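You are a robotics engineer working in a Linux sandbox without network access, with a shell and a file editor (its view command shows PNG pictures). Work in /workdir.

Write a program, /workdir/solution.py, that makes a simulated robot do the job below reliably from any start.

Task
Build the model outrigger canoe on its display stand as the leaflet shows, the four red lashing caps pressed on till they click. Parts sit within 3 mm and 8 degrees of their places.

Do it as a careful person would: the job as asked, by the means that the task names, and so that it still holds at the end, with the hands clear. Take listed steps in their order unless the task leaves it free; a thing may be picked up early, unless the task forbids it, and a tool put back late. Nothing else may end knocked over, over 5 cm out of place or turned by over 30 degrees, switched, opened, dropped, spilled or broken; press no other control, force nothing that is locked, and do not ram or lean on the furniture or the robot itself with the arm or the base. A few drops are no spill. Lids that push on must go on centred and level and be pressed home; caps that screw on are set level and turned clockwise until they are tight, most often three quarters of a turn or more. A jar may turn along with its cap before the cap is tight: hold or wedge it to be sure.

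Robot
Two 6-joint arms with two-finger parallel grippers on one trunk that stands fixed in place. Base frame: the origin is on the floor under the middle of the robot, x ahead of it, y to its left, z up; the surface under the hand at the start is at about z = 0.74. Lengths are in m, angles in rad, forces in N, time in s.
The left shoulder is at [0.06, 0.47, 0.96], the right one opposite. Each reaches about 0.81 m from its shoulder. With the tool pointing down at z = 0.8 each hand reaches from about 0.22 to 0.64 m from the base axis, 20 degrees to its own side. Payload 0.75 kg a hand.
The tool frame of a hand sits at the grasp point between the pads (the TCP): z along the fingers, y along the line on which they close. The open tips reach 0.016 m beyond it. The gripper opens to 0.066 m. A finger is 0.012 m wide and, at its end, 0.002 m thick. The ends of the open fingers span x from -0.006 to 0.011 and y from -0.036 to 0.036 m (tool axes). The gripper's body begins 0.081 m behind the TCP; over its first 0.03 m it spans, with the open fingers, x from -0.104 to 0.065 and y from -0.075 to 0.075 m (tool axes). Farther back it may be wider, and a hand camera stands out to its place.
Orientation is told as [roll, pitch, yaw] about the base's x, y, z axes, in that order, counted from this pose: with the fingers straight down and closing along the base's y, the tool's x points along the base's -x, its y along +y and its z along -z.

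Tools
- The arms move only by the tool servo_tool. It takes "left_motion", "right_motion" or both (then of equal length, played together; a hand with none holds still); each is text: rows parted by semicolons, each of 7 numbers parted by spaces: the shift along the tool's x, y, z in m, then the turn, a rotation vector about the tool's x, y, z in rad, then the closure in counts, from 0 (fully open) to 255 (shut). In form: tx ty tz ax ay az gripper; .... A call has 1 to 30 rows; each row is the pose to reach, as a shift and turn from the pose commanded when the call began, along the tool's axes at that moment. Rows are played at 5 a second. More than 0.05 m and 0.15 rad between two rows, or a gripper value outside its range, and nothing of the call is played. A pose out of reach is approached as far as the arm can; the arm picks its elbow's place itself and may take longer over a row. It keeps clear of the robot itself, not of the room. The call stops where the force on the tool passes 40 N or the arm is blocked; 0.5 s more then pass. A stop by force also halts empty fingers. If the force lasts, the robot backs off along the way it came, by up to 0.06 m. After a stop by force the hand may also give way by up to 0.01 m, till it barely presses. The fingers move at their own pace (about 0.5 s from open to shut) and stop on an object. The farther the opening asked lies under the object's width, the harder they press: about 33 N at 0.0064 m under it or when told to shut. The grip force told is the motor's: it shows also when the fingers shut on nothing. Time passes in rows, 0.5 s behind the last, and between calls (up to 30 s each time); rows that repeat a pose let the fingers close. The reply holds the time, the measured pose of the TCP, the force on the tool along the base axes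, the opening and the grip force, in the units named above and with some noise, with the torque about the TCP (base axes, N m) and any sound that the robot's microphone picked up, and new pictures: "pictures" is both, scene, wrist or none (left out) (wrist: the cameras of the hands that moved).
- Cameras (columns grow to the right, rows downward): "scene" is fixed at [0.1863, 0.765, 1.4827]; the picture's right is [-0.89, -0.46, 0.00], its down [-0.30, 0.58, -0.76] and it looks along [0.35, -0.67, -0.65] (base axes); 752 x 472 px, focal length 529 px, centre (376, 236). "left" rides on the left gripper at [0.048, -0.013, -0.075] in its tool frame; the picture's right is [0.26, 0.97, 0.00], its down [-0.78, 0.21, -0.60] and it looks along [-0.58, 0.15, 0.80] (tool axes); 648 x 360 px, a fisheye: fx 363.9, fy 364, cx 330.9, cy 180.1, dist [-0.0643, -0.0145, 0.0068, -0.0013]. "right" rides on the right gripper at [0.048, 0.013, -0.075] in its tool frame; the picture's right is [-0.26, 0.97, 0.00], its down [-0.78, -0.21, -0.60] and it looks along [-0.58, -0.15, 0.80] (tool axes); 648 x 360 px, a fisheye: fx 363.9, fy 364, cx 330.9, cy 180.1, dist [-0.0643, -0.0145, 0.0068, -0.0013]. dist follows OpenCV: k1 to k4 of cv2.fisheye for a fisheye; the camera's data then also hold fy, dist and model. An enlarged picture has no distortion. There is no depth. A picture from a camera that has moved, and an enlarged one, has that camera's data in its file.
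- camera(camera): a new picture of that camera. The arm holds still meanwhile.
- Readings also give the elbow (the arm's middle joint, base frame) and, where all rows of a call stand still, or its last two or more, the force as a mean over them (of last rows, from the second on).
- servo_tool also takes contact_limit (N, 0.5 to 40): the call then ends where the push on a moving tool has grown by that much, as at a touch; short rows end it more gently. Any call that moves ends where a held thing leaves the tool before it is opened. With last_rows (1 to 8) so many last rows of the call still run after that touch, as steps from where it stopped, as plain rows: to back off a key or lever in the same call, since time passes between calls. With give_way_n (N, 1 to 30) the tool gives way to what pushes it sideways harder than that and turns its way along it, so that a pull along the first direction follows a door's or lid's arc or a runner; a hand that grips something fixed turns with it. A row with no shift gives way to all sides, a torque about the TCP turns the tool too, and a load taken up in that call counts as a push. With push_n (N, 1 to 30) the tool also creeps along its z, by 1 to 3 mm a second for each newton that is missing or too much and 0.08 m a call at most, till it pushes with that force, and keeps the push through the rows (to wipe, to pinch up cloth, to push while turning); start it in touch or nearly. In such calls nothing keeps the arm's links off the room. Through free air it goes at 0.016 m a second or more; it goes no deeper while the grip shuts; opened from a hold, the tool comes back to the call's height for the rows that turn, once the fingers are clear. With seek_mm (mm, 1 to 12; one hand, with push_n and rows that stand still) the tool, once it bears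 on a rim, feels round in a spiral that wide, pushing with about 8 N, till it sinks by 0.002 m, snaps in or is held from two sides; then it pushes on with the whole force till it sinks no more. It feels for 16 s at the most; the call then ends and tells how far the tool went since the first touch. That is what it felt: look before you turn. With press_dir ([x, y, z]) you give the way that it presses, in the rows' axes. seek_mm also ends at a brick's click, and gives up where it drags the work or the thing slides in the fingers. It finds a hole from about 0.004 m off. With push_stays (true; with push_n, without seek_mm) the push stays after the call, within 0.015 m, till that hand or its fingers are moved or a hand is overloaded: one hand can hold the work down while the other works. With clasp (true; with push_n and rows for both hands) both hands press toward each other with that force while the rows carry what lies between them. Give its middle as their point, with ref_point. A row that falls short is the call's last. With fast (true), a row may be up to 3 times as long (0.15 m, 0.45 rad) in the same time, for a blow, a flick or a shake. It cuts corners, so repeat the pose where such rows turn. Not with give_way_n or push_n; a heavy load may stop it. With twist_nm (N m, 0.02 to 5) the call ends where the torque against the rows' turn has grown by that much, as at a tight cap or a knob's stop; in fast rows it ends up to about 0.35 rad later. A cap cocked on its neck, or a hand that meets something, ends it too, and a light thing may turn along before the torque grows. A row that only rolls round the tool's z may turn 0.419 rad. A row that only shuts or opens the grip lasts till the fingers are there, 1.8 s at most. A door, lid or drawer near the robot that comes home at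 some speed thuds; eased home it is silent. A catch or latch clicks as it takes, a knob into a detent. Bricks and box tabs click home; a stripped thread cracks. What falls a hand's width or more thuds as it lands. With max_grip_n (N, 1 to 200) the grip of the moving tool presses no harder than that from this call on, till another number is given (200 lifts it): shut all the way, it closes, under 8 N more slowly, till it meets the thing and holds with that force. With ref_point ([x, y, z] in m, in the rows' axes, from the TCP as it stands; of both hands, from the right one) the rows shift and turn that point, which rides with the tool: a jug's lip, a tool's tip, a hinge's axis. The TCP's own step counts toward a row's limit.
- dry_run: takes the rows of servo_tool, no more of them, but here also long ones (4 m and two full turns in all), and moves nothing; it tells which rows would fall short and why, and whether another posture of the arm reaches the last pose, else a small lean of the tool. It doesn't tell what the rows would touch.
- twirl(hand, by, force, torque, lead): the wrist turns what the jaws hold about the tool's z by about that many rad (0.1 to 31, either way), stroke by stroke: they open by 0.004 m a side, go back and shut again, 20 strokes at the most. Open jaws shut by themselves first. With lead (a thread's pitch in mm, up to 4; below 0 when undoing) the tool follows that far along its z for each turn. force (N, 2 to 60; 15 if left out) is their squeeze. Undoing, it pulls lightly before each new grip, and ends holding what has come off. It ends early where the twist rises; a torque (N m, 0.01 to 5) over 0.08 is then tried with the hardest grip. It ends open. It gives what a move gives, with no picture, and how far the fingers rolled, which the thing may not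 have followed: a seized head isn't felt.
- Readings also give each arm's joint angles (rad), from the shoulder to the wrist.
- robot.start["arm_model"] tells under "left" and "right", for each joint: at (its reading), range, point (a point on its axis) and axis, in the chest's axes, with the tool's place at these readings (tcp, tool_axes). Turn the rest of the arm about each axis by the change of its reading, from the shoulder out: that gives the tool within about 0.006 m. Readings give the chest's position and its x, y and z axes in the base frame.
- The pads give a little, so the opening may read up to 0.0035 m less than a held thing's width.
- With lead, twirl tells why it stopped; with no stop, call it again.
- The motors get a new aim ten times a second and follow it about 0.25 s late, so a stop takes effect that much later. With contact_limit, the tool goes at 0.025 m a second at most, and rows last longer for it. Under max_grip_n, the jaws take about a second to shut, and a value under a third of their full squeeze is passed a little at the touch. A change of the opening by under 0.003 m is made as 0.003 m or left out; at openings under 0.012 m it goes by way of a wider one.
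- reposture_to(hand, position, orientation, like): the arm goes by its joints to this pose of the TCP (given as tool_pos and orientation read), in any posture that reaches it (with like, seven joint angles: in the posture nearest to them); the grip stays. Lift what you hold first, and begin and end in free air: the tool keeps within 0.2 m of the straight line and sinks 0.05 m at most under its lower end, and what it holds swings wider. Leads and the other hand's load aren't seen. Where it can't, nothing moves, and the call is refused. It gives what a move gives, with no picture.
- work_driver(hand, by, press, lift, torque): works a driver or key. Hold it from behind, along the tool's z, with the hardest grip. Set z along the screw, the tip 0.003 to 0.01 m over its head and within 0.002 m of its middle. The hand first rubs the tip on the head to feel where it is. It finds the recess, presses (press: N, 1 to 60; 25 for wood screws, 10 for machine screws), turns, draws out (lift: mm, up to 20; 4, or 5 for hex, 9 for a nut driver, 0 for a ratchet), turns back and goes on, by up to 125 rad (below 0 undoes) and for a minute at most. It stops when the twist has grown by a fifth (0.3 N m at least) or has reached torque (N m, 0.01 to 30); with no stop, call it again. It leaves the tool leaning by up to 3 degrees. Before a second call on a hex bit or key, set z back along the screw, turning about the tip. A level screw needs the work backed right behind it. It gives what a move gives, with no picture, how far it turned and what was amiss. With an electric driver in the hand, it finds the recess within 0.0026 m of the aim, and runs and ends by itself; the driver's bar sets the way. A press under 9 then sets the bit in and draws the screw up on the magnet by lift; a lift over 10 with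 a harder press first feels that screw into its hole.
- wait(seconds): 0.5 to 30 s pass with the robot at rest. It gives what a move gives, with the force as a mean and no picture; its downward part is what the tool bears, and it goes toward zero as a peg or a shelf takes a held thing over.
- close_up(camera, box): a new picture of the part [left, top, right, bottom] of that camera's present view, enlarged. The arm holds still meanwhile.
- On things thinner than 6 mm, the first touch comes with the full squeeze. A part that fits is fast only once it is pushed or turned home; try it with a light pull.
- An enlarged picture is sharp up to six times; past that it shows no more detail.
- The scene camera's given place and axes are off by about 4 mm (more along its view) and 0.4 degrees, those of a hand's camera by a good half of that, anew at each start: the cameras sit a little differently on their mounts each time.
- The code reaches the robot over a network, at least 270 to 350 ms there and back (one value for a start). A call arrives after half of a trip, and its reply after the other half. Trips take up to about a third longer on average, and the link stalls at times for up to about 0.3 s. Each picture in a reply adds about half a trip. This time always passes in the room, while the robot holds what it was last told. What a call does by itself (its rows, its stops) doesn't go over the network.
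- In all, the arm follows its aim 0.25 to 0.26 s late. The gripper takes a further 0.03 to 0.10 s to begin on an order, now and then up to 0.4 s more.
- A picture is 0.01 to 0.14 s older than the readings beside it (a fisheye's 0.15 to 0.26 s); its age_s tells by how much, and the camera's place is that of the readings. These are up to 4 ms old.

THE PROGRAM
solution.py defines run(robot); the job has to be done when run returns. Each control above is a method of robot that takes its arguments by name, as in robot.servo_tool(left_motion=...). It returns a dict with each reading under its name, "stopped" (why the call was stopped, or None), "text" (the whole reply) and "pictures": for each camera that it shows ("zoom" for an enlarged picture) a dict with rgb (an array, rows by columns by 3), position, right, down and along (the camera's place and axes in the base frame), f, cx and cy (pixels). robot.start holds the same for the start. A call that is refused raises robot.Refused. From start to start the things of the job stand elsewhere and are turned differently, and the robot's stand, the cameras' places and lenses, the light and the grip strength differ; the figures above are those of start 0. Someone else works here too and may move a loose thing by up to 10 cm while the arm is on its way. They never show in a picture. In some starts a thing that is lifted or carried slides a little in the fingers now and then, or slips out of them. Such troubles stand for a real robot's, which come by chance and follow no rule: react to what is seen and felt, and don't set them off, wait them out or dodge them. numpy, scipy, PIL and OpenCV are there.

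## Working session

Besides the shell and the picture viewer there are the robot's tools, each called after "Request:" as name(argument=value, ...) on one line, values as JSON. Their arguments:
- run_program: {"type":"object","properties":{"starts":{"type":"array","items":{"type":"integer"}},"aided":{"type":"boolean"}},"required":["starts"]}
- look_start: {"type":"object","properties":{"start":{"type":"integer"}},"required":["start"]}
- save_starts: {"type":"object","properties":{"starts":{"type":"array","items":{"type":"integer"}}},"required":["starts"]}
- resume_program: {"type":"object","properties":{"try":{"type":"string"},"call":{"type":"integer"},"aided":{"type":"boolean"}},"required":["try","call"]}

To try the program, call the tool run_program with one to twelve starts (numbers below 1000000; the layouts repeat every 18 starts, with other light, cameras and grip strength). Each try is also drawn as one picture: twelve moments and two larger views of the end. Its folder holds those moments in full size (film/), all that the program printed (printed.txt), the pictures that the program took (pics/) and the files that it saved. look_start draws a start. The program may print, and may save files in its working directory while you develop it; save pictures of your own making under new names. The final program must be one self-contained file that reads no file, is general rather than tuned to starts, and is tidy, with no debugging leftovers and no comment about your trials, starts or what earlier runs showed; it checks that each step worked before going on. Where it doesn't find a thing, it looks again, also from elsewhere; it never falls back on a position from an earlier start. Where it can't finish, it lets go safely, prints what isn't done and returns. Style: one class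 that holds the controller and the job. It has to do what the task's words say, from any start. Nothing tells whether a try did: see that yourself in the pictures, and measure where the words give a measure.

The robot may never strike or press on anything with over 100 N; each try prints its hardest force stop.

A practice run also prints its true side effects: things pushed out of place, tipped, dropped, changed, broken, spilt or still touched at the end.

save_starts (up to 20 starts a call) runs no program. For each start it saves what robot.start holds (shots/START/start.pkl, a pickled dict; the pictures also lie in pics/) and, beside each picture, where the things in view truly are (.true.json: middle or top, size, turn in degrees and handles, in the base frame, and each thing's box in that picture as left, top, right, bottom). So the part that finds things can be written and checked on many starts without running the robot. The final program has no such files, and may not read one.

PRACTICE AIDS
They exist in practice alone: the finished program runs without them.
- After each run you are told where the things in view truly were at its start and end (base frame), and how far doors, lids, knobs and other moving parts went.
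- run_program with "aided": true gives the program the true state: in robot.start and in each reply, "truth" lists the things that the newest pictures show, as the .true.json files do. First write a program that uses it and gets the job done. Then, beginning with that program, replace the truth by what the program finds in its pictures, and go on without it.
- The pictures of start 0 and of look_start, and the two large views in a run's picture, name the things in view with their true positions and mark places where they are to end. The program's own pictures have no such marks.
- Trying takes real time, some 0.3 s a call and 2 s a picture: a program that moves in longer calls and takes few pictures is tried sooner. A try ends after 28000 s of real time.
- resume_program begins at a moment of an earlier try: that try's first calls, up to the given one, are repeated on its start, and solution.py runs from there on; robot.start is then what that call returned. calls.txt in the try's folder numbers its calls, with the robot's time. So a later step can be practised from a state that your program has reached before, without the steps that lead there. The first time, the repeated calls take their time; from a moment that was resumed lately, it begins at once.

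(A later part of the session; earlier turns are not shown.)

```bash
cd /workdir && cat src/core.py
```

```text
from kit import *


class Setback(Exception):
    """A step did not go as planned."""


class Core:
    def __init__(self, robot):
        self.robot, self.reading = robot, robot.start
        self.covariance, self.things, self.arms, self.nodes = np.zeros((0, 0)), [], {}, []
        self.random, self.steps = np.random.default_rng(0), leaflet()
        self.scene = self.camera("scene", None, camera_frame(robot.start["pictures"]["scene"]), spread([4, 4, 7], 0.007))
        for hand in HANDS:
            arm = self.arms[hand] = Record(
                hand=hand, base=self.node(None, frame(p=SHOULDER[hand]), spread([5, 5, 2], 0.006)),
                offset=np.zeros(6), offset_at=self.reserve(np.diag([0.02, 0.012, 0.015, 0.05, 0.04, 0.03]) ** 2),
                wobble=np.zeros(6), wobble_at=self.reserve(np.diag(WOBBLE) ** 2),
                aim=None, closure=0, lag=LAG.copy(), seen_from=self.joints(hand), load=None)
            mount = inverse(self.read_tool(hand)) @ camera_frame(robot.start["pictures"][hand])
            arm.camera = self.camera(hand, arm, mount, spread([1.8, 1.8, 2.8], 0.004))

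    # -------------------------------------------------------------- where things are
    # One Kalman filter holds the errors of the arms and cameras and the pose of every thing.

    def reserve(self, covariance):
        first = len(self.covariance)
        self.covariance = np.pad(self.covariance, (0, 6))
        self.covariance[first:, first:] = covariance
        return slice(first, first + 6)

    def node(self, parent, T, covariance, **fields):
        self.nodes.append(Record(parent=parent, T=T, at=self.reserve(covariance), **fields))
        return self.nodes[-1]

    def camera(self, name, parent, T, covariance):
        picture = self.robot.start["pictures"][name]
        return self.node(parent, T, covariance, name=name, size=np.array(np.shape(picture["rgb"])[1::-1]),
                         focal=np.array([picture["f"], picture.get("fy", picture["f"])]),
                         centre=np.array([picture["cx"], picture["cy"]]), dist=picture.get("dist") if parent else None)

    def add(self, name, form=None):
        self.things.append(self.node(None, np.eye(4), np.zeros((6, 6)), kind=name, form=form or KINDS[name].form, found=False, step=None))
        return self.things[-1]

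    def the(self, name):
        return next(thing for thing in self.things if thing.kind == name)

    def read_tool(self, hand):
        R = Rotation.from_euler("xyz", self.reading[hand + "_orientation"]).as_matrix() @ DOWN
        return frame(R, self.reading[hand + "_tool_pos"])

    def joints(self, hand):
        return joints_for(hand, self.read_tool(hand))

    def frames(self, hand, q):
        """Where the joints and the tool truly are when the joints read q."""
        arm = self.arms[hand]
        return arm.base.T @ frame(p=-SHOULDER[hand]) @ links(hand, q + arm.offset + arm.wobble)

    def solve(self, hand, T):
        """What the joints read when the tool truly is at T."""
        arm = self.arms[hand]
        return joints_for(hand, shifted(inverse(arm.base.T) @ T, SHOULDER[hand])) - arm.offset - arm.wobble

    def tool(self, hand):
        return self.frames(hand, self.joints(hand))[-1]

    def opening(self, hand):
        return self.reading[hand + "_grip_width"]

    def pose(self, node):
        """The pose in the base frame of an arm's tool, a camera or a thing."""
        if node is None:
            return np.eye(4)
        return self.tool(node.hand) if hasattr(node, "hand") else self.pose(node.parent) @ node.T

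    def middle(self, thing):
        return apply(self.pose(thing), thing.form.centre)

    def sensitivity(self, node):
        """The node's twist, in its own frame, per change of the filter's state."""
        J = np.zeros((6, len(self.covariance)))
        if hasattr(node, "hand"):
            J[:, node.offset_at] = J[:, node.wobble_at] = jacobian(node.hand, self.joints(node.hand) + node.offset)
            J[:, node.base.at] = adjoint(inverse(self.pose(node)) @ node.base.T)
        elif node is not None:
            J = adjoint(inverse(node.T)) @ self.sensitivity(node.parent)
            if node.at:
                J[:, node.at] += np.eye(6)
        return J

    def nudge(self, change):
        for arm in self.arms.values():
            arm.offset, arm.wobble = arm.offset + change[arm.offset_at], arm.wobble + change[arm.wobble_at]
        for node in self.nodes:
            node.T = node.T @ twist(change[node.at])

    def remember(self):
        keys = "T", "parent", "found", "offset", "wobble"
        return [(node, {key: vars(node)[key] for key in keys if key in vars(node)}) for node in (*self.nodes, *self.arms.values())], self.covariance.copy()

    def restore(self, memory):
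        for node, values in memory[0]:
            vars(node).update(values)
        self.covariance = memory[1].copy()

    def loosen(self, thing, shift, turn, about=None):
        """Adds doubt about a thing's pose: in mm and rad along the base axes, or the axes of the frame about."""
        A = adjoint(inverse(self.pose(thing)) @ (frame(p=self.middle(thing)) if about is None else about))
        self.covariance[thing.at, thing.at] += A @ spread(shift, turn) @ A.T

    def put(self, thing, parent, T):
        """Sets a thing's pose on its parent, forgetting what was known of it."""
        thing.parent, thing.T, thing.found = parent, T, True
        self.covariance[thing.at] = self.covariance[:, thing.at] = 0

    def attach(self, thing, parent):
        """Lets a thing ride on another parent from now on."""
        T = inverse(self.pose(parent)) @ self.pose(thing)
        F = np.eye(len(self.covariance))
        F[thing.at] = self.sensitivity(thing) - adjoint(inverse(T)) @ self.sensitivity(parent)
        thing.parent, thing.T, self.covariance = parent, T, F @ self.covariance @ F.T

    def age(self, arm):
        """The part of the joints' errors that depends on the posture changes as the arm moves."""
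        q = self.joints(arm.hand)
        keep, arm.seen_from = math.exp(-0.01 - norm(q - arm.seen_from) / 1.5), q
        arm.wobble = arm.wobble * keep
        self.covariance[arm.wobble_at] *= keep
        self.covariance[:, arm.wobble_at] *= keep
        self.covariance[arm.wobble_at, arm.wobble_at] += np.diag(WOBBLE) ** 2 * (1 - keep**2)

    # -------------------------------------------------------------- seeing

    def photograph(self, camera, points, margin=0.008):
        """An enlarged picture around these points."""
        for arm in self.arms.values():
            self.age(arm)
        local = apply(inverse(self.pose(camera)), np.atleast_2d(points))
        off = np.minimum(np.arccos(unit(local)[:, 2]), 1.1)
        bent = np.tan(off) if camera.dist is None else off * np.polyval([*camera.dist[::-1], 1], off**2)
        pixels = unit(local[:, :2]) * bent[:, None] * camera.focal + camera.centre
        middle = np.clip((pixels.min(0) + pixels.max(0)) / 2, 12, camera.size - 12)
        halves = np.abs(pixels - middle).max(0) + margin * camera.focal / norm(local, axis=1).min()
        if camera.dist is None:
            halves = camera.size * np.clip((halves / camera.size).max(), 0.06, 0.5)
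            middle = np.clip(middle, halves, camera.size - halves)
        else:
            half = np.clip(halves.max(), 36, 250)
            middle[0] = np.clip(middle[0], half, camera.size[0] - half)
            halves = np.minimum(half, np.minimum(middle, camera.size - middle))
        reply = self.robot.close_up(camera=camera.name, box=[int(round(x)) for x in (*(middle - halves), *(middle + halves))])
        view = make_view(reply["pictures"]["zoom"])
        view.camera = camera
        return view

    def fingers(self, arm):
        """The two fingers, as things that ride on the arm."""
        return [Record(kind=None, form=form, parent=arm, T=frame(p=Y * side * self.opening(arm.hand) / 2), at=None) for side, form in FINGERS.items()]

    def bodies(self, eye):
        """All that can stand in the way of a camera: the thing, its shape, its pose and a margin."""
        found = [(thing, thing.form, self.pose(thing), 0.0) for thing in self.things if thing.found]
        for hand, arm in self.arms.items():
            frames = self.frames(hand, self.joints(hand))
            found += [("finger", finger.form, frames[-1] @ finger.T, 0.8 * MM) for finger in self.fingers(arm)]
            if eye is not arm.camera:
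                found += [("arm", BODY[hand], frames[-1], 0.0), *[("arm", form, frames[i], 0.0) for i, form in LIMBS.items()]]
        return found

    def covers(self, view):
        """The bodies in the view, with their poses in the camera's frame."""
        back = inverse(self.pose(view.camera))
        corner = math.atan(norm(np.maximum(np.abs(view.centre), np.abs(view.size - view.centre))) / view.f)
        found = [(thing, form, back @ T, grow) for thing, form, T, grow in self.bodies(view.camera)]
        return [item for item, p in zip(found, [apply(T, form.centre) for _, form, T, _ in found])
                if norm(p) < item[1].radius or math.acos(p[2] / norm(p)) < corner + math.asin(item[1].radius / norm(p))]

    def outlines(self, view, things, count=300):
        back, covers = inverse(self.pose(view.camera)), self.covers(view)
        lines = []
        for thing in things:
            T = back @ self.pose(thing)
            way = unit(apply(T, thing.form.centre))
            near = [(form, W, grow) for other, form, W, grow in covers if other is not thing and (thing.kind or other != "finger")
                    and norm(np.cross(apply(W, form.centre), way)) < form.radius + 1.5 * thing.form.radius]
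            lines.append(outline(view, thing.form, T, near, count))
            lines[-1].T = T
        return lines

    def seen_sensitivity(self, view, things, lines):
        camera = self.sensitivity(view.camera)
        return np.vstack([adjoint(line.T) @ self.sensitivity(thing) - camera for thing, line in zip(things, lines)])

    def align(self, view, things):
        """Lays the things' outlines on the view's edges and updates the filter.

        Gives the share of each thing's outline that is matched, or NaN for one that is out of sight.
        """
        total, size = np.zeros(len(self.covariance)), 6 * len(things)
        blocks = [slice(i, i + 6) for i in range(0, size, 6)]
        for share in (1, 0.08):
            lines = self.outlines(view, things, 150)
            if sum(len(line.points) for line in lines) < 15:
                return np.full(len(things), np.nan)
            J = self.seen_sensitivity(view, things, lines)
            S = J @ self.covariance @ J.T
            motion = np.concatenate([pixel_motion(view, line.points) @ np.eye(size)[block] for line, block in zip(lines, blocks)])
            change = hunt(view, *[np.concatenate([vars(line)[key] for line in lines]) for key in ("pixels", "normals")], motion, S * share)
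            if not change.any():
                break
            step = self.covariance @ J.T @ np.linalg.solve(S + 1e-12 * np.eye(size), change)
            self.nudge(step)
            total += step
        for reach, width in ((9, 4), (5, 2.2), (4, 1.4)):
            lines = self.outlines(view, things)
            J = self.seen_sensitivity(view, things, lines)
            S, change, found = J @ self.covariance @ J.T, np.zeros(size), []
            for thing, line, block in zip(things, lines, blocks):
                A = adjoint(line.T @ frame(p=thing.form.centre))
                doubt = 0.12 if thing.kind else 0.3
                S[block, block] += A @ spread(doubt, doubt * MM / thing.form.radius) @ A.T
                if len(line.points) > 9:
                    rows = np.einsum("ni,nij->nj", line.normals, pixel_motion(view, line.points))
                    found.append((block, rows, crossings(view, line.pixels, line.normals, reach), 0.25 * MM * view.f / line.points[:, 2]))
            for _ in range(3):
                information, pull, scores = np.zeros((size, size)), np.zeros(size), np.full(len(things), np.nan)
                for block, rows, (offsets, strengths), blur in found:
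                    offset, trust = nearest_crossing(offsets, strengths, rows @ change[block], np.hypot(width, 0.7 * blur)[:, None])
                    weighted = rows.T * trust / (4 + 4 * blur**2)
                    information[block, block], pull[block] = weighted @ rows, weighted @ offset
                    scores[block.start // 6] = trust.mean()
                gain = np.linalg.inv(np.eye(size) + information @ S)
                weights = gain @ (pull + information @ J @ total)
                change = S @ weights - J @ total
            step = self.covariance @ J.T @ weights - total
            self.nudge(step)
            total += step
        K = self.covariance @ J.T
        self.covariance = self.covariance - K @ gain @ information @ K.T
        self.covariance = (self.covariance + self.covariance.T) / 2
        return scores

    # -------------------------------------------------------------- keeping clear

    def rides_on(self, thing, carrier):
        return thing is carrier or getattr(thing, "parent", None) is not None and self.rides_on(thing.parent, carrier)

    def cloud(self, without=()):
        """Points on all the things that are neither held nor among or upon those in without."""
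        return np.concatenate([np.zeros((0, 3))] + [
            apply(self.pose(thing), thing.form.skin) for thing in self.things
            if thing.found and not any(self.rides_on(thing, carrier) for carrier in (*without, *self.arms.values()))])

    def arm_cloud(self, hand, q, opening, load=None):
        """Points on an arm and on its load (a shape and its pose in the hand)."""
        frames = self.frames(hand, q)
        return np.concatenate([apply(frames[-1], gripper_points(hand, opening)), apply(frames[2], LIMBS[2].skin[::12]),
                               *([apply(frames[-1] @ load[1], load[0].skin)] if load else [])])

    def load(self, hand):
        held = self.arms[hand].load
        return held and (held.form, held.T)

    def obstacles(self, hand, without=()):
        other = OTHER[hand]
        held = self.arms[other].load
        load = None if any(held is thing for thing in without) else self.load(other)
        return np.concatenate([self.cloud(without), self.arm_cloud(other, self.joints(other), self.opening(other), load)])

    def clearance(self, hand, q, points, opening, load=None, floor=TABLE):
        """The gap between the arm with its load and the points or the table."""
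        frames = self.frames(hand, q)
        tool = frames[-1]
        local = (points - tool[:3, 3]) @ tool[:3, :3]
        gap = min(tip_height(tool, opening) + 6 * MM - floor, body_height(hand, tool) - 4 * MM - floor, gripper_gap(hand, local, opening))
        elbow, way = frames[2][:3, 3], frames[2][:3, 2]
        high = points[points[:, 2] > min(frames[4][2, 3], elbow[2]) - 0.08] - elbow
        if len(high):
            gap = min(gap, norm(high - np.clip(high @ way, 0, FOREARM)[:, None] * way, axis=1).min() - 0.038)
        if load:
            form, T = load
            local = apply(inverse(T), local)
            local = local[((local > form.corners.min(0) - 0.03) & (local < form.corners.max(0) + 0.03)).all(1)]
            if len(local):
                gap = min(gap, (form.hull[:, :3] @ local.T + form.hull[:, 3:]).max(0).min())
            gap = min(gap, apply(tool @ T, form.corners)[:, 2].min() - floor)
        return gap

    def route(self, hand, goal, opening):
        """Joint waypoints from where the arm is to the goal, clear of everything."""
        start, points, load = self.joints(hand), self.obstacles(hand), self.load(hand)
        ends = [(q, self.clearance(hand, q, points, opening, load)) for q in (start, goal)]
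        sweep, known = load[0].radius if load else 0, {}

        def length(a, b):
            return norm((a - b) * [0.6, 0.6, 0.45, 0.25 + sweep, 0.25 + sweep, 0.12 + sweep])

        def free(a, b, margin):
            key = a.tobytes(), b.tobytes(), margin
            if key not in known:
                known[key] = all(
                    self.clearance(hand, q, points, opening, load) > min(margin, *[gap - 1.5 * MM + 0.1 * length(q, end) for end, gap in ends])
                    for q in self.random.permutation(np.linspace(a, b, int(length(a, b) / 0.015) + 2)))
            return known[key]

        def exits(q):
            T = self.frames(hand, q)[-1]
            inward = unit((SHOULDER[hand] - T[:3, 3]) * [1, 1, 0])
            ways = [Z * 0.04, -T[:3, 2] * 0.06, Z * 0.1, -T[:3, 2] * 0.13, Z * 0.1 + inward * 0.04, Z * 0.2 + inward * 0.1]
            return [q] + [p for p in (self.solve(hand, shifted(T, way)) for way in ways) if leeway(p) > -0.03]

        scatter = self.random.normal(size=(40, 6)) * [0.3, 0.35, 0.3, 0.2, 0.3, 0.3] * np.linspace(0.4, 1.4, 40)[:, None]
        middles = [[]] + [[q] for q in (start + goal) / 2 + scatter - [0, 0.3, 0, 0, 0, 0] if leeway(q) > 0]
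        paths = [[start, a, *middle, b, goal] for a, b, middle in itertools.product(exits(start), exits(goal), middles)]
        paths.sort(key=lambda path: sum(map(length, path, path[1:])) + 0.1 * len(path))
        for margin in (20 * MM, 8 * MM):
            for path in paths:
                if all(free(a, b, margin) for a, b in zip([path[0], path[-2], *path[1:-2]], [path[1], path[-1], *path[2:-1]])):
                    return [b for a, b in zip(path, path[1:]) if b is not a]
        raise Setback("no free way for the %s hand" % hand)

    # -------------------------------------------------------------- moving

    def lag(self, arm, q, way):
        """How far the joints stay off their aims after turning this way; a joint that is to rest gets the middle."""
        lag = arm.lag * self.lag_scale(q)
        return lag.mean(0) + (lag[1] - lag[0]) / 2 * np.clip(way / 1.2e-3, -1, 1)

    @staticmethod
    def lag_scale(q):
        scale = np.ones((2, 6))
        scale[0, 1] = max(0.3, (UPPER_ARM[0] * math.cos(q[1]) + UPPER_ARM[2] * math.sin(q[1]) + FOREARM * math.sin(q[1] + q[2])) / 0.5)
        return scale

    def send(self, hand, aims, **options):
        """Plays these aims for the tool, one a row; a stop is a setback."""
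        arm, rows = self.arms[hand], []
        for aim in aims:
            last = rows[-1] if rows else arm.aim
            count = int(max(norm(aim[:3, 3] - last[:3, 3]) / 0.048, angle(aim, last) / 0.145)) + 1
            rows += [between(last, aim, i / count) for i in range(1, count + 1)]
        for first in range(0, len(rows), 30):
            back, part = inverse(arm.aim), rows[first:first + 30]
            text = "; ".join(" ".join("%.6f" % x for x in untwist(back @ row)) + " %d" % arm.closure for row in part)
            self.reading = self.robot.servo_tool(**{hand + "_motion": text}, **options)
            arm.aim = part[-1]
            if self.reading["stopped"] or any("out of reach" in key for key in self.reading):
                arm.aim = self.read_tool(hand)
                raise Setback("the %s hand was stopped: %s" % (hand, self.reading["stopped"] or "out of reach"))

    def play(self, hand, path, speed=0.2, learn=True, **options):
        """Runs the arm through joint waypoints, aiming ahead of each joint by its lag."""
        arm, start, aims = self.arms[hand], self.joints(hand), []
        for a, b in zip([start, *path], path):
            count = int(norm((b - a) * [0.6, 0.5, 0.4, 0.2, 0.2, 0.2]) / (0.2 * speed)) + 1
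            aims += [q - self.lag(arm, q, b - a) for q in np.linspace(a, b, count + 1)[0 if count > 1 and not aims else 1:]]
        aims = np.clip(aims, JOINT_RANGE[0] - 0.06, JOINT_RANGE[1] + 0.025)
        self.send(hand, [tool_at(hand, q) for q in aims], **options)
        if learn and len(path) == 1:
            q, way = self.joints(hand), path[-1] - start
            behind, side = (q - aims[-1]) / self.lag_scale(q), (way > 0).astype(int)
            for joint in np.nonzero((np.abs(way) > 5e-3) & (np.abs(way) < 0.15))[0]:
                arm.lag[side[joint], joint] += 0.15 * np.clip(behind[side[joint], joint] - arm.lag[side[joint], joint], -0.01, 0.01)

    def travel(self, hand, T, opening=None, speed=0.25):
        """Goes to T around all that is in the way, setting the fingers to the opening meanwhile."""
        goal = self.solve(hand, T)
        if leeway(goal) < -0.04:
            raise Setback("out of the %s hand's reach" % hand)
        path = self.route(hand, goal, max(opening or 0, self.opening(hand)))
        if opening is not None:
            self.arms[hand].closure = int(np.interp(opening, *CLOSURES))
        self.play(hand, path, speed)

    def slide(self, hand, T, speed=0.06, **options):
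        """Moves the tool to T on a straight line."""
        start = self.tool(hand)
        count = int(max(norm(T[:3, 3] - start[:3, 3]) / 0.035, angle(T, start) / 0.2)) + 1
        self.play(hand, [self.solve(hand, between(start, T, i / count)) for i in range(1, count + 1)], speed, **options)

    def grip(self, hand, opening, **options):
        arm = self.arms[hand]
        arm.closure = int(np.interp(opening, *CLOSURES))
        self.send(hand, [arm.aim] * 2, **options)

    def anchor(self, hand, q):
        """Goes to q by the joints, which also makes the arm's aim known."""
        aim = tool_at(hand, q)
        orientation = Rotation.from_matrix(aim[:3, :3] @ DOWN).as_euler("xyz")
        self.reading = self.robot.reposture_to(hand=hand, position=aim[:3, 3].tolist(), orientation=orientation.tolist())
        self.arms[hand].aim = aim
```

```bash
cd /workdir && cat src/hands.py
```

```text
from core import *

REST = {hand: frame(DOWN, [0.24, 0.42 * SIDE[hand], 1.05]) for hand in HANDS}


class Hands(Core):
    # -------------------------------------------------------------- looking

    def look(self, camera, things, points=None, margin=0.012):
        """Photographs the points, or else the things, and fits the things to the picture."""
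        if points is None:
            points = np.concatenate([apply(self.pose(thing), thing.form.corners) for thing in things])
        return self.align(self.photograph(camera, points, margin), things)

    def viewpoint(self, hand, points, distances, busy=(), across=None, without=()):
        """A pose from which the hand's camera sees the points, apart from the busy points and not along the way across."""
        arm, centre, now = self.arms[hand], np.mean(points, 0), self.joints(hand)
        ahead, options = apply(arm.camera.T, unit(np.array([0, -0.25, 1]))) - arm.camera.T[:3, 3], []
        for yaw, pitch, roll, distance in self.random.uniform([-2.4, -1.0, -0.6, distances[0]], [2.4, 0.9, 0.6, distances[1]], (500, 4)):
            R = rotation(Z * (yaw - 0.5 * SIDE[hand])) @ rotation(Y * pitch) @ rotation(X * roll) @ DOWN
            eye = centre - R @ ahead * distance
            options.append((frame(R, eye - R @ arm.camera.T[:3, 3]), eye))
        here = self.pose(arm.camera)
        if unit(apply(inverse(here), centre)) @ unit([0, -0.2, 1]) > 0.9 and distances[0] * 0.8 < norm(here[:3, 3] - centre) < distances[1] * 1.1:
            options.append((self.tool(hand), here[:3, 3]))
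        rated = []
        for T, eye in options:
            q, ray = self.solve(hand, T), unit(centre - eye)
            if leeway(q) > 0.1 and T[0, 3] > 0.16 and ray[2] < -0.25:
                cost = norm(centre - eye) / distances[1] + 0.1 * norm(q - now) + (0 if across is None else 2 * (ray @ across) ** 2)
                rated.append((cost + max(0, 0.3 - leeway(q)), T, q, eye))
        bodies = [(form, W) for thing, form, W, _ in self.bodies(arm.camera)
                  if not any(thing is t for t in without) and not (thing == "finger" and norm(W[:3, 3] - self.tool(hand)[:3, 3]) < 0.04)]
        solid, best = self.obstacles(hand), (np.inf, None)
        for cost, T, q, eye in sorted(rated, key=lambda option: option[0]):
            if cost >= best[0]:
                break
            if self.clearance(hand, q, solid, self.opening(hand), self.load(hand)) > 0.025 and (
                    not len(busy) or self.clearance(hand, q, busy, WIDEST) > 0.028):
                shown = unhidden(points - eye, np.arange(len(points)), [(form, shifted(W, -eye), -1 * MM) for form, W in bodies])
                best = min(best, (cost + 3 * (1 - len(shown) / len(points)), T), key=lambda option: option[0])
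        return best[1]

    # -------------------------------------------------------------- choosing grasps

    def goal(self, step):
        """Where a step's part belongs, given where the parts that hold it are."""
        frames = [self.pose(host.thing) @ inverse(host.T) @ step.T for host in step.hosts]
        points = np.array([apply(W, point) for W, point in zip(frames, step.points)])
        R = frames[0][:3, :3]
        if len(points) == 2:
            R = swing(R @ unit(step.points[1] - step.points[0]), unit(points[1] - points[0])) @ R
        return frame(R, points.mean(0) - R @ step.points.mean(0))

    def awkwardness(self, hand, T, width, lift=0.04):
        """A cost for the hand to stand at each T, go up by lift and back off, minding only its joints and the table."""
        room = leeway(self.solve(hand, T))
        free = (room > 0.03) & (tip_height(T, spread_for(width)) > TABLE) & (body_height(hand, T) > TABLE + 7 * MM)
        near = T[free]
        free[free] = np.minimum(*[leeway(self.solve(hand, shifted(near, way))) for way in (Z * lift, near[..., :3, 2] * -0.045)]) > 0
        return np.where(free, 3 * np.maximum(0, 0.3 - room) + 0.5 * np.arccos(np.clip(-T[..., 2, 2], -1, 1)) ** 2, np.inf)

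    def tightness(self, hand, T, width, points):
        """A cost for how near the points the hand comes at T and on its way in."""
        gap = self.clearance(hand, self.solve(hand, T), points, spread_for(width), floor=0)
        if gap < 2.5 * MM or self.clearance(hand, self.solve(hand, T @ frame(p=Z * -0.045)), points, spread_for(width), floor=0) < 4 * MM:
            return np.inf
        return max(0, 1 - gap / (8 * MM))

    def stances(self, name, W, hand, points, lift=0.04):
        """For each grasp of a part at W, the least cost, and the turn of the part that has it."""
        spec = KINDS[name]
        points = points[norm(points - apply(W, spec.form.centre), axis=1) < spec.form.radius + 0.33]
        tools = raised(W @ spec.tools, spec.widths)
        rough = self.awkwardness(hand, tools, spec.widths, lift)
        costs, turns = np.full(len(tools), np.inf), np.zeros(len(tools), int)
        for i, grasp in enumerate(spec.grasps):
            for j in np.argsort(rough[i]):
                if rough[i, j] >= costs[i] - 0.1:
                    break
                costs[i], turns[i] = min((costs[i], turns[i]), (rough[i, j] + self.tightness(hand, tools[i, j], grasp.width, points), j))
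        return costs, turns

    @staticmethod
    def leverage(step):
        """For each grasp, a cost for being beside the part's weight and far from its joints."""
        spec = KINDS[step.kind]
        return np.array([norm((g.point - spec.weight_at)[:2]) / 0.06 + norm(g.point - step.points.mean(0)) / 0.15 for g in spec.grasps])

    def free_spots(self, thing, points, keep_out=np.zeros((0, 3))):
        """Poses in which the part could be put down on the table, with a cost for each."""
        spec, (near, far, right, left) = KINDS[thing.kind], self.table
        low = cKDTree(np.concatenate([points[::3], keep_out[::3]])[:, :2])
        upright = [T for T in spec.rests if T[2, 2] > 0.999]
        poses = np.array([placed(x, y, TABLE / MM, yaw) @ rest for rest in spec.rests[:3] + upright
                          for x, y, yaw in self.random.uniform([near / MM, right / MM, 0], [far / MM, left / MM, 7], (700, 3))])
        outline = thinned(spec.form.skin, 40) @ poses[:, :2, :3].transpose(0, 2, 1) + poses[:, None, :2, 3]
        room = np.minimum(low.query(outline, distance_upper_bound=0.06)[0].min(1), 0.06)
        inside = ((outline > [near + 0.025, right]) & (outline < [far, left])).all((1, 2))
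        costs = (0.06 - room) / 0.04 + (poses[:, 2, 2] < 0.999) * 1.5 * len(upright)
        return poses[inside & (room > 0.018)], costs[inside & (room > 0.018)]

    def pair_gap(self, spec, hand, mine, theirs):
        """The gap between the two grippers when they hold one part, the grasps given by their flat indices."""
        key = (mine, theirs)[::SIDE[hand]]
        if key not in spec.gaps:
            (A, a), (B, b) = [(spec.tools.reshape(-1, 4, 4)[i], spread_for(spec.widths[i // len(spec.turns), 0])) for i in key]
            spec.gaps[key] = -1 if A[:3, 2] @ B[:3, 2] > 0.55 or norm(apply(A, PAD) - apply(B, PAD)) < 0.018 else min(
                gripper_gap("left", apply(inverse(A) @ B, gripper_points("right", b, 5)), a),
                gripper_gap("right", apply(inverse(B) @ A, gripper_points("left", a, 5)), b))
        return spec.gaps[key]

    def plan(self, thing, finish, changes=2):
        """The cheapest way to end up holding a part, given the cost of finishing with each hand and grasp.

        Gives the cost and the first hold: hand, grasp, turn of the part, and the change of grasp that follows, if any.
        """
        spec, points, held = KINDS[thing.kind], self.cloud([thing]), getattr(thing.parent, "hand", None)
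        count, turns = len(spec.grasps), len(spec.turns)
        if held:
            start = {hand: (np.where((np.arange(count) == self.nearest_grasp(thing)[0]) & (hand == held), 0, np.inf), np.zeros(count, int)) for hand in HANDS}
        else:
            start = {hand: self.stances(thing.kind, self.pose(thing), hand, points) for hand in HANDS}
        values, nexts, stops = finish, {hand: [None] * count for hand in HANDS}, None
        for depth in range(changes + 1):
            cost, hand, i = min((cost, hand, i) for hand in HANDS for i, cost in enumerate(start[hand][0] + values[hand]))
            if cost < 3 * (depth + 1) or depth == changes or all(np.isinf(costs).all() for costs, _ in start.values()):
                return cost, Record(hand=hand, grasp=spec.grasps[i], turn=spec.turns[start[hand][1][i]], change=nexts[hand][i])
            stops = stops or self.stops(thing, points)
            better = {hand: values[hand].copy() for hand in HANDS}
            for hand in HANDS:
                for change in (self.relay, self.handover):
                    for i, cost, how in change(spec, hand, stops, values, points):
                        if cost < better[hand][i]:
                            better[hand][i], nexts[hand][i] = cost, how
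            values = better

    def stops(self, thing, points):
        """Poses on the table and in the air in which a part could change its grasp, with each hand's cost of each grasp there."""
        spec = KINDS[thing.kind]
        spots, costs = self.free_spots(thing, points)
        some = np.argsort(costs + 4 * np.abs(spots[:, 1, 3]) + self.random.uniform(0, 1.5, len(costs)))[:40 if len(spec.turns) > 2 else 160]
        air = np.array([frame(R, centre - R @ spec.weight_at) for R, centre in zip(
            Rotation.random(250, self.random).as_matrix(), self.random.uniform([0.27, -0.07, 0.93], [0.4, 0.07, 1.04], (250, 3)))])
        solid = cKDTree(points)
        air = air[[len(spec.turns) <= 2 and solid.query(apply(W, thinned(spec.form.skin, 40)))[0].min() > 0.05
                   and apply(W, spec.form.corners)[:, 2].min() > TABLE + 0.05 for W in air]]
        table = {hand: self.awkwardness(hand, raised(spots[some, None, None] @ spec.tools, spec.widths), spec.widths) for hand in HANDS}
        aloft = {hand: 0.3 * self.awkwardness(hand, air[:, None, None] @ spec.tools, spec.widths, 0) for hand in HANDS}
        return Record(spots=spots[some], spot_costs=costs[some], table=table, air=air, aloft=aloft)

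    def relay(self, spec, hand, stops, values, points):
        """For each of the hand's grasps, the best place to put the part down and take it anew."""
        def checked(hand, costs, spot):
            """The least of the costs (by grasp and turn) at a spot that has room for the hand."""
            for flat in np.argsort(costs, axis=None)[:6]:
                i, j = divmod(flat, costs.shape[1])
                if np.isfinite(costs[i, j]):
                    width = spec.grasps[i].width
                    cost = costs[i, j] + self.tightness(hand, raised(stops.spots[spot] @ spec.tools[i, j], width), width, points[::2])
                    if np.isfinite(cost):
                        return cost, j
            return np.inf, 0

        onward = stops.spot_costs + [min(checked(other, stops.table[other][spot] + values[other][:, None], spot)[0] for other in HANDS)
                                     for spot in range(len(stops.spots))]
        totals = stops.table[hand] + onward[:, None, None] + 2
        for i in range(len(spec.grasps)):
            for spot in np.argsort(totals[:, i].min(1))[:4]:
                cost, j = checked(hand, np.where(np.arange(len(spec.grasps))[:, None] == i, totals[spot], np.inf), spot)
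                if np.isfinite(cost):
                    yield i, cost, Record(T=stops.spots[spot] @ spec.turns[j], taker=None)
                    break

    def handover(self, spec, hand, stops, values, points):
        """For each of the hand's grasps, the best pose and grasp in which the other hand takes the part over."""
        other, turns = OTHER[hand], len(spec.turns)
        if not len(stops.air):
            return
        takes = (stops.aloft[other] + values[other][:, None]).reshape(len(stops.air), -1)
        takers = [j for j in np.argsort(takes.min(0))[:70] if np.isfinite(takes[:, j].min())]
        for i in range(len(spec.grasps) if takers else 0):
            totals, best = stops.aloft[hand][:, i, :1] + takes[:, takers] + 2, (np.inf, None)
            for k in np.argsort(totals.min(0))[:30]:
                stop = totals[:, k].argmin()
                if totals[stop, k] >= best[0]:
                    break
                gap = self.pair_gap(spec, hand, i * turns, takers[k])
                cost = totals[stop, k] + 2 * max(0, 1 - gap / (16 * MM))
                if gap > 7 * MM and cost < best[0]:
                    best = cost, Record(T=stops.air[stop], taker=spec.grasps[takers[k] // turns], turn=spec.turns[takers[k] % turns])
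            yield i, *best

    def nearest_grasp(self, thing):
        """The indices of the grasp and turn that come closest to how a part is held."""
        spec = KINDS[thing.kind]
        off = thing.T @ spec.tools
        misses = norm(off[..., :3, :3] @ PAD + off[..., :3, 3] - PAD, axis=-1) / 0.02 + norm(off[..., :3, :3] - np.eye(3), axis=(-2, -1))
        return np.unravel_index(misses.argmin(), misses.shape)

    # -------------------------------------------------------------- taking and letting go

    def rename(self, thing, turn):
        """Gives a symmetric part the frame that is turned by turn."""
        A = adjoint(inverse(turn))
        thing.T = thing.T @ turn
        self.covariance[thing.at] = A @ self.covariance[thing.at]
        self.covariance[:, thing.at] = self.covariance[:, thing.at] @ A.T

    def settle(self, hand, T, point, within, tries=4, speed=0.05):
        """Goes to T and corrects till the point (in the tool's frame) is within these mm along the base axes."""
        for _ in range(tries):
            miss = apply(self.tool(hand), point) - apply(T, point)
            if norm(miss / (np.array(within) * MM)) < 1 and angle(self.tool(hand), T) < 0.012:
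                return
            self.slide(hand, T, speed)

    def make_room(self, hand, poses, load=None):
        """Sends the other hand to its rest if it is in the way of these poses."""
        other = OTHER[hand]
        points = self.arm_cloud(other, self.joints(other), self.opening(other), self.load(other))
        if any(self.clearance(hand, self.solve(hand, T), points, WIDEST, load, floor=0) < 0.028 for T in poses):
            self.travel(other, REST[other])

    def pick(self, thing, hand, grasp):
        arm, opening = self.arms[hand], spread_for(grasp.width)

        def stance(back):
            return raised(self.pose(thing) @ grasp.T, grasp.width) @ frame(p=-Z * back)

        giver = getattr(thing.parent, "hand", None)
        if not giver:
            self.make_room(hand, [stance(0), stance(0.045)])
        wide = self.clearance(hand, self.solve(hand, stance(0.045)), self.obstacles(hand), WIDEST) > 8 * MM
        self.travel(hand, stance(0.045), WIDEST if wide else opening)
        self.sighted(arm.camera, thing)
        arm.closure = int(np.interp(opening, *CLOSURES))
        self.slide(hand, stance(0.02))
        self.sighted(arm.camera, thing, apply(self.pose(thing), grasp.point), fingers=True)
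        self.slide(hand, stance(0))
        self.settle(hand, stance(0), PAD, [1.6, 1.6, 1.6], 3)
        self.grip(hand, 0)
        if not -5 * MM < self.opening(hand) - grasp.width < 2.5 * MM or self.opening(hand) < 1 * MM:
            raise Setback("the fingers closed to %.1f mm on the %s" % (self.opening(hand) / MM, thing.kind))
        self.attach(thing, arm)
        if giver:
            self.open_and_leave(giver)
        arm.load, arm.grasp = thing, grasp
        point, closing = apply(thing.T, grasp.point), thing.T[:3, :3] @ grasp.T[:3, 1]
        R = swing(closing, Y)
        thing.T = frame(R, point * [1, 0, 1] - R @ point) @ thing.T
        self.loosen(thing, [0.7, 0.7, 0.5], [0.015, 0.025, 0.015], self.tool(hand) @ frame(p=PAD))

    def sighted(self, camera, thing, point=None, fingers=False):
        things = [thing, *(self.fingers(camera.parent) if fingers else [])]
        points = None if point is None else [point, *[apply(self.pose(finger), PAD) for finger in things[1:]]]
        if self.look(camera, things, points, 0.02 if point is None else min(0.045, 0.012 + thing.form.radius))[0] < 0.4:
            raise Setback("the %s is not where it was" % thing.kind)

    def open_and_leave(self, hand):
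        arm = self.arms[hand]
        arm.load = None
        self.grip(hand, spread_for(arm.grasp.width))
        self.slide(hand, self.tool(hand) @ frame(p=-Z * 0.045), 0.1)

    def release(self, hand, parent):
        thing = self.arms[hand].load
        self.attach(thing, parent)
        self.loosen(thing, [0.7, 0.7, 1.5], 0.02)
        self.open_and_leave(hand)

    def carry(self, hand, W):
        """Takes the held part to the pose W."""
        T = W @ inverse(self.arms[hand].load.T)
        self.make_room(hand, [T, shifted(T, Z * 0.04), shifted(T, Z * -0.03)], self.load(hand))
        self.travel(hand, T)

    def put_down(self, hand, W):
        thing = self.arms[hand].load
        self.carry(hand, shifted(W, Z * 0.025))
        self.loosen(thing, 1, 0.04)
        self.sighted(self.arms[hand].camera, thing)
        for height in (0.006, -0.001):
            self.slide(hand, shifted(W, Z * height) @ inverse(thing.T), 0.04, learn=height > 0)
        self.release(hand, None)
        self.lay(thing, 2, 0.05)
        self.sighted(self.arms[hand].camera, thing)

    def lay(self, thing, shift, turn, about=None):
        """Takes it that a thing has come to rest on the table, near its present pose."""
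        spec, W = KINDS[thing.kind], self.pose(thing)
        rest = max((rest @ turn for rest in spec.rests for turn in spec.turns), key=lambda rest: rest[2, :3] @ W[2, :3])
        yaw = heading(frame(swing(W[:3, :3] @ rest[2, :3], Z) @ W[:3, :3] @ rest[:3, :3].T))
        self.put(thing, None, frame(rotation(Z * yaw), [*apply(W, spec.weight_at)[:2], TABLE]) @ rest)
        self.loosen(thing, [shift, shift, 0.2], [0.002, 0.002, turn], about)

    def fetch(self, thing, finish):
        """Gets hold of a part, changing the grasp as often as it takes; gives the hand."""
        for changes in (2, 2, 1, 1, 0):
            cost, hold = self.plan(thing, finish, changes)
            if np.isinf(cost):
                break
            if hasattr(thing.parent, "hand"):
                self.rename(thing, KINDS[thing.kind].turns[self.nearest_grasp(thing)[1]])
            else:
                self.rename(thing, hold.turn)
                self.pick(thing, hold.hand, hold.grasp)
                self.slide(hold.hand, shifted(self.tool(hold.hand), Z * 0.035))
            if not hold.change:
                return hold.hand
            if hold.change.taker:
                self.carry(hold.hand, hold.change.T)
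                self.rename(thing, hold.change.turn)
                self.loosen(thing, 1, 0.04)
                self.pick(thing, OTHER[hold.hand], hold.change.taker)
            else:
                self.put_down(hold.hand, hold.change.T)
        raise Setback("no way to take the %s to its place" % thing.kind)

    def finishing(self, step, thing):
        points = self.cloud([thing])
        return {hand: 1.5 * self.stances(step.kind, self.goal(step), hand, points, step.depth + 0.02)[0] + self.leverage(step) for hand in HANDS}
```

```bash
cd /workdir && cat dev/exp1.py dev/devkit.py dev/aid.py dev/mock.py dev/draw.py dev/t6.py dev/t5.py
```

```text
from devkit import *
from hands import *
class Exp(Dev,Hands):
    keep=True
    def setup(b):
        b.begin()
        for t in pickle.load(open('/workdir/dev/b.pkl','rb'))[0]:
            th=b.add(t.kind); b.put(th,None,t.T); b.loosen(th,[1,1,0.1],[1e-3,1e-3,0.01])
        b.steps[0].thing=b.the('stand')
        for h in HANDS: b.anchor(h,b.solve(h,shifted(b.tool(h),Z*0.01)))
        for h in HANDS: b.travel(h,REST[h])
        big=[b.the(k) for k in('stand','hull','float')]; P=np.array([b.middle(t)+Z*0.03 for t in big])
        for h in HANDS:
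            c=b.arms[h].camera; ray=None
            for w in (0.066,0.03,0.01):
                b.travel(h,b.viewpoint(h,P,(0.24,0.33),across=ray),w); ray=unit(P.mean(0)-b.pose(c)[:3,3])
                b.tag='cal'; b.say(h,b.look(c,big)); b.tag='fingers'; f=b.fingers(b.arms[h]); b.say(b.look(c,f,[apply(b.pose(x),PAD) for x in f],0.02),b.opening(h))
            b.travel(h,REST[h],WIDEST)
        b.tag=''; b.say('scene',b.look(b.scene,big))
    def second(b,step,hand,T):
        other=OTHER[hand]; th=b.arms[hand].load; G=b.goal(step); P=np.concatenate([apply(shifted(G,Z*(step.depth+z)),step.points) for z in(0.003,0.01)])
        busy=np.concatenate([b.arm_cloud(hand,b.solve(hand,shifted(T,Z*z)),0.03,b.load(hand)) for z in(0,0.05)])
        V=b.viewpoint(other,P,(0.2,0.36),busy,unit(P.mean(0)-(T@b.arms[hand].camera.T)[:3,3]),[th])
        if V is not None: b.travel(other,V,WIDEST)
        else: b.say('no viewpoint')
    def check(b,step,hand):
        th=step.thing; things=[th]+list({id(h):h.thing for h in step.hosts}.values()); P=np.concatenate([apply(b.pose(th),step.points),apply(shifted(b.goal(step),Z*step.depth),step.points)])
        for h in(hand,OTHER[hand]):
            sc=b.look(b.arms[h].camera,things,P,0.035); b.say('  ',h,sc,'rel',b.rel(step))
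    def rel(b,step):
        d=untwist(inverse(b.goal(step))@b.pose(step.thing)); return np.r_[d[:3]*1e3,np.degrees(d[3:])].round(1)
    def take(b,step,th):
        cost,hand,g,turn=b.direct(step,th); b.rename(th,turn); step.thing=th; b.say(step.kind,hand,'cost %.2f'%cost,g.point*1e3,'z',g.T[:3,2])
        b.pick(th,hand,g); b.say('grip',b.opening(hand),b.reading[hand+'_finger_force']); b.slide(hand,shifted(b.tool(hand),Z*0.04)); return hand
    def hover(b,step,hand):
        th=step.thing; spec=KINDS[th.kind]; pts=b.cloud()
        st=[b.strain(hand,b.goal(step)@t@inverse(th.T),b.arms[hand].grasp,pts,Z*0.03) for t in spec.turns]; b.rename(th,inverse(spec.turns[int(np.argmin(st))]))
        tg=lambda h:shifted(b.goal(step),Z*h)@inverse(th.T)
        b.make_room(hand,[tg(0),tg(0.06)],b.load(hand)); b.travel(hand,tg(step.depth+0.02)); b.second(step,hand,tg(0)); b.loosen(th,0.5,0.02); b.check(step,hand)
        pt=lambda:apply(th.T,step.points.mean(0))
        b.settle(hand,tg(step.depth+0.004),pt(),[1,1,1.5]); b.check(step,hand); b.settle(hand,tg(step.depth+0.003),pt(),[0.7,0.7,1.5]); b.say('hover',b.rel(step)); return tg
    def wiggle(b,step,hand,tg,h,r):
        T=tg(h); c=apply(b.pose(step.thing),step.points.mean(0)); two=len(step.points)>1
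        path=[b.solve(hand,frame(p=c+r*MM*np.array([np.cos(a),np.sin(a),0]))@frame(rotation(Z*two*r*0.008*np.sin(2.3*a)))@frame(p=-c)@T) for a in np.arange(9)*np.pi/4]+[b.solve(hand,T)]
        b.play(hand,path,0.05,learn=False)
    def lower(b,step,hand,tg):
        h=step.depth
        while True:
            h=max(h-0.004,-0.003); b.slide(hand,tg(h),0.03,learn=False); r=b.rel(step); b.say('  down',round(h*1e3,1),r,b.reading[hand+'_contact_force'])
            if r[2]<1.2: return True
            if r[2]-h*1e3>2.6:
                z=r[2]
                for rad in(1,1.8,2.6):
                    b.wiggle(step,hand,tg,(z-3)*MM,rad); r=b.rel(step); b.say('  wiggle',rad,r,b.reading[hand+'_contact_force'])
                    if r[2]<z-1.7 or r[2]<1.2: break
                else: return False
                if r[2]<1.2: return True
                h=r[2]*MM
    def letgo(b,step,hand):
        b.check(step,hand); b.release(hand,b.the('stand')); b.check(step,hand); step.done=True
    def drag(b,hand,to):
        st=b.the('stand'); spec=KINDS['stand']; pts=b.cloud([st]+[]); pts=np.concatenate([pts]+[apply(b.pose(t),t.form.skin) for t in b.things if t.parent is st])
        c=[b.strain(hand,b.pose(st)@g.T,g,pts,Z*0.01)+b.strain(hand,to@g.T,g,np.zeros((0,3)),Z*0.01) for g in spec.grasps]; g=spec.grasps[int(np.argmin(c))]; b.say('drag',min(c),g.point,g.T[:3,2])
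        b.pick(st,hand,g); b.say('grip',b.opening(hand)); b.slide(hand,to@inverse(st.T),0.05,learn=False); b.say('pulled',untwist(inverse(to)@b.pose(st))*1e3,b.reading[hand+'_contact_force'])
        c=frame(p=apply(b.tool(hand),PAD)); b.release(hand,None); W=b.pose(st); b.put(st,None,frame(rotation(Z*heading(W)),[*W[:2,3],TABLE])); b.loosen(st,[3,3,0.1],[1e-3,1e-3,0.12],c)
        b.say(b.look(b.scene,[st]),untwist(inverse(to)@b.pose(st))*1e3); b.say(b.look(b.arms[hand].camera,[st]),untwist(inverse(to)@b.pose(st))*1e3)
    def do(b,i):
        step=b.steps[i]; th=next(t for t in b.things if t.kind==step.kind and t.parent is None); hand=b.take(step,th); tg=b.hover(step,hand); b.snap('hover%d'%i); b.lower(step,hand,tg); b.letgo(step,hand); b.snap('done%d'%i)
def run(robot):
    b=resume(Exp,robot,'013','cal'); b.steps=leaflet(); b.steps[0].thing=b.the('stand')
    b.do(1); b.drag('left',placed(455,60,740,-np.pi/2)); b.do(2); b.drag('left',placed(365,35,740,-np.pi/2)); b.snap('drag')
    for i in range(3,8): b.do(i)
"""development wrappers: logging, overlays, snapshots"""
from draw import *
import os,copy
class Dev:
    tag=''; keep=False
    def begin(s): s.views=[]; s.t0=time.time(); os.makedirs('o',exist_ok=True)
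    def say(s,*a): print('[%d %.0fs]'%(s.robot.n,s.reading['t']),*a,flush=True)
    def align(s,view,things):
        sc=super().align(view,things); n=s.robot.n
        im=draw(bright(view.rgb),s.outlines(view,things,700)); cv2.putText(im,'%d %s %s'%(n,view.camera.name,' '.join('%s%.2f'%((t.kind or 'f')[:3],x) for t,x in zip(things,sc))),(5,im.shape[0]-8),0,0.7,(255,255,0),2)
        cv2.imwrite('o/%04d.jpg'%n,im[...,::-1],[1,88])
        if s.keep:
            arm=view.camera.parent
            pickle.dump(dict(pic=s.robot.last['pictures']['zoom'],Tc=s.pose(view.camera),cam=view.camera.name,mount=view.camera.T,w={h:s.opening(h) for h in HANDS},tools={h:s.tool(h) for h in HANDS},q={h:s.joints(h) for h in HANDS},
                things=[(t.kind,s.pose(t),getattr(t.parent,'hand',None)) for t in s.things if t.found],tag=s.tag),open('o/%04d.pkl'%n,'wb'))
        return sc
    def snap(s,name):
        d={k:v for k,v in vars(s).items() if k not in('robot','views')}; d['reading']={k:v for k,v in s.reading.items() if k!='pictures'}
        forms={id(v.form):k for k,v in KINDS.items()}
        class P(pickle.Pickler):
            def persistent_id(p,o): return forms.get(id(o))
        P(open('snap_%s_%d.pkl'%(name,s.robot.n),'wb')).dump(d)
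    def unsnap(s,path):
        class U(pickle.Unpickler):
            def persistent_load(p,k): return KINDS[k].form
        vars(s).update(U(open(path,'rb')).load()); s.robot.n=int(path.split('_')[-1][:-4]); s.begin()
def sheet(run,ids,cols=4,size=480,out='/workdir/v/a.png'):
    import glob
    d=glob.glob('/workdir/runs/%s*'%run)[0]; fs=sorted(glob.glob(d+'/o/*.jpg'))
    fs=[f for f in fs if (ids[0]<=int(f[-8:-4])<=ids[1] if isinstance(ids,tuple) else int(f[-8:-4]) in ids)]
    tile([cv2.imread(f)[...,::-1] for f in fs],cols,size,out,['']*len(fs))
def resume(cls,robot,run,name):
    import glob
    b=cls.__new__(cls); b.robot=Tap(robot); b.unsnap(glob.glob('/workdir/runs/%s*/snap_%s_*.pkl'%(run,name))[-1]); return b
if __name__=='__main__': sheet(sys.argv[1],eval(sys.argv[2]),*map(int,sys.argv[3:]))
import sys; sys.path.insert(0,'/workdir/src')
from core import *
import shapes,json,pickle,time
np.set_printoptions(precision=3,suppress=True,linewidth=170)
NAMES={'canoe display stand':'stand','canoe hull':'hull','outrigger float':'float','outrigger boom':'boom','canoe seat':'seat','bamboo platform':'platform','tiki figure':'tiki','little drum':'drum','carved prow':'prow','tall stern post':'stern','paddle':'paddle','large beige sail':'large_sail','small red sail':'small_sail','red lashing cap':'cap'}
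def truth(s):
    d={}
    for c in('scene','left','right'):
        for t in json.load(open(f'/workdir/shots/{s%18}/pics/000_{c}.true.json'))['things']: d[(t['name'],tuple(t['centre']))]=t
    return list(d.values())
def layout(s,forms):
    """(name, pose) from the saved truth"""
    out=[]
    for t in truth(s):
        n=NAMES.get(t['name'])
        if not n: continue
        R=rotation(Z*np.radians(t['yaw']))
        if n=='prow' and t['tilt']>60: R=R@rotation(X*np.pi/2)
        elif n in('prow',): R=R@rotation(-Y*np.radians(t['tilt']))
        elif n in('stern','large_sail','small_sail'): R=R@rotation(Y*np.radians(t['tilt']))
        T=frame(R,np.array(t['centre'])-R@forms(n).centre)
        if t['foot_top_z'][0]<0.7405 and n!='prow' and t['tilt']==0: T[2,3]=TABLE
        out.append((n,T))
        if n=='large_sail':
            x,y=t['centre'][0]*1e3,t['centre'][1]*1e3+7; z=740; a=-np.pi/2
            out+=[('sail_rack',placed(x,y-20,z,a)),('post_rack',placed(x-100,y-40,z,a)),('paddle_rack',placed(x-175,y-40,z,a))]
            if not any('red sail' in u['name'] for u in truth(s)): out.append(('small_sail',placed(x,y-82,743,a)@frame(rotation(Y*0.05))))
    return out
class Tap:
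    """logs replies"""
    def __init__(s,robot): s.r=robot; s.start=robot.start; s.Refused=robot.Refused; s.n=0; s.t={}
    def __getattr__(s,name):
        f=getattr(s.r,name)
        def call(**kw):
            t=time.time(); r=f(**kw); s.n+=1; s.t[name]=s.t.get(name,0)+time.time()-t; s.last=r; return r
        return call
from aid import *
from PIL import Image
class Mock:
    """kinematics only"""
    class Refused(Exception): pass
    def __init__(s,k):
        s.start=pickle.load(open(f'/workdir/shots/{k%18}/start.pkl','rb')); s.r={k:v for k,v in s.start.items() if k!='pictures'}; s.r['stopped']=None
        s.aim={h:frame(DOWN,s.start[h+'_tool_pos']) for h in HANDS}
    def set(s,h,T):
        s.aim[h]=T; s.r[h+'_tool_pos']=T[:3,3].tolist(); s.r[h+'_orientation']=Rotation.from_matrix(T[:3,:3]@DOWN).as_euler('xyz').tolist(); return dict(s.r)
    def reposture_to(s,hand,position,orientation): return s.set(hand,frame(Rotation.from_euler('xyz',orientation).as_matrix()@DOWN,position))
    def servo_tool(s,**kw):
        for h in HANDS:
            if h+'_motion' in kw:
                rows=np.array([[float(x) for x in r.split()] for r in kw[h+'_motion'].split(';')]); assert len(rows)<=30; P=[np.eye(4)]+[twist(r[:6]) for r in rows]
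                for a,b in zip(P,P[1:]): assert norm((a-b)[:3,3])<=0.05 and angle(a,b)<=0.15
                s.r[h+'_grip_width']=float(np.interp(rows[-1,6],CLOSURES[1][::-1],CLOSURES[0][::-1])); s.r['t']+=0.2*len(rows)+0.8; s.set(h,s.aim[h]@P[-1])
        return dict(s.r)
    def close_up(s,camera,box):
        assert 0<=box[0]<box[2]<=648 and 0<=box[1]<box[3]<=360,box
        return dict(pictures=dict(zoom=dict(rgb=np.zeros((648,648,3),np.uint8),f=500,cx=324,cy=324)))
from aid import *
def draw(rgb,lines,scale=1,cols=((0,255,0),(0,255,255),(255,0,255),(255,255,0),(80,160,255))):
    im=cv2.resize(np.ascontiguousarray(rgb),None,fx=scale,fy=scale,interpolation=cv2.INTER_CUBIC) if scale!=1 else np.array(rgb).copy()
    for i,l in enumerate(lines):
        for p in l.pixels:
            x,y=np.round((p+0.5)*scale-0.5).astype(int)
            if 0<=x<im.shape[1] and 0<=y<im.shape[0]: im[y,x]=cols[i%len(cols)]; im[y,min(x+1,im.shape[1]-1)]=cols[i%len(cols)]
    return im
def bright(rgb,g=0.65): return (255*(np.asarray(rgb)/255.)**g).astype(np.uint8)
def tile(ims,cols,size=None,out='/workdir/v/a.png',labels=None):
    if size: ims=[cv2.resize(i,(size,int(size*i.shape[0]/i.shape[1])),interpolation=cv2.INTER_AREA) for i in ims]
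    H=max(i.shape[0] for i in ims); W=max(i.shape[1] for i in ims); rows=-(-len(ims)//cols); S=np.zeros((rows*H,cols*W,3),np.uint8)
    for k,i in enumerate(ims):
        y,x=k//cols*H,k%cols*W; S[y:y+i.shape[0],x:x+i.shape[1]]=i
        cv2.putText(S,str(labels[k] if labels else k),(x+4,y+16),0,0.55,(255,255,0),2)
    cv2.imwrite(out,S[...,::-1])
import os; os.chdir('/tmp')
from mock import *
from exp1 import *
for k,v in KINDS.items(): print(k,len(v.grasps),[tuple((-r[2,:3]).round(2)+0) for r in v.rests].__repr__().replace('np.float64','').replace('(','').replace(')','|')[:170])
b=resume(Exp,Mock(4),'015','done6'); b.table=(0.25,0.68,-0.55,0.55)
st=leaflet()
for a,c in zip(st,b.steps): a.thing=c.thing
b.steps=st
for i in range(7,20):
    s=st[i]; th=next(t for t in b.things if t.kind==s.kind and t.parent is None); t0=time.time(); f=b.finishing(s,th); t1=time.time(); c,h=b.plan(th,f)
    print(i,s.kind,'fin',{k:round(v.min(),2) for k,v in f.items()},'cost %.2f'%c,h.hand,h.grasp.point*1e3,h.grasp.T[:3,2],h.change and (h.change.T[:3,3],h.change.taker and h.change.taker.point*1e3),'%.1f %.1f'%(t1-t0,time.time()-t1))
    b.put(th,b.the('stand'),s.T); s.thing=th
import os; os.chdir('/tmp')
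from mock import *
import exp1,sys
_cu=Mock.close_up
exp1.Exp.sighted=lambda *a,**k:None
exp1.Exp.keep=False
class M(Mock):
    def servo_tool(s,**kw):
        r=super().servo_tool(**kw)
        for h in HANDS:
            if r[h+'_grip_width']<1e-3: r[h+'_grip_width']=s.r[h+'_grip_width']=s.w.pop(0) if h+'_motion' in kw and not getattr(s,'c'+h,0) else getattr(s,'c'+h); setattr(s,'c'+h,r[h+'_grip_width'])
            elif h+'_motion' in kw: setattr(s,'c'+h,0)
        return r
m=M(4); m.w=[.02,.018,.045,.018]; exp1.run(m)
```

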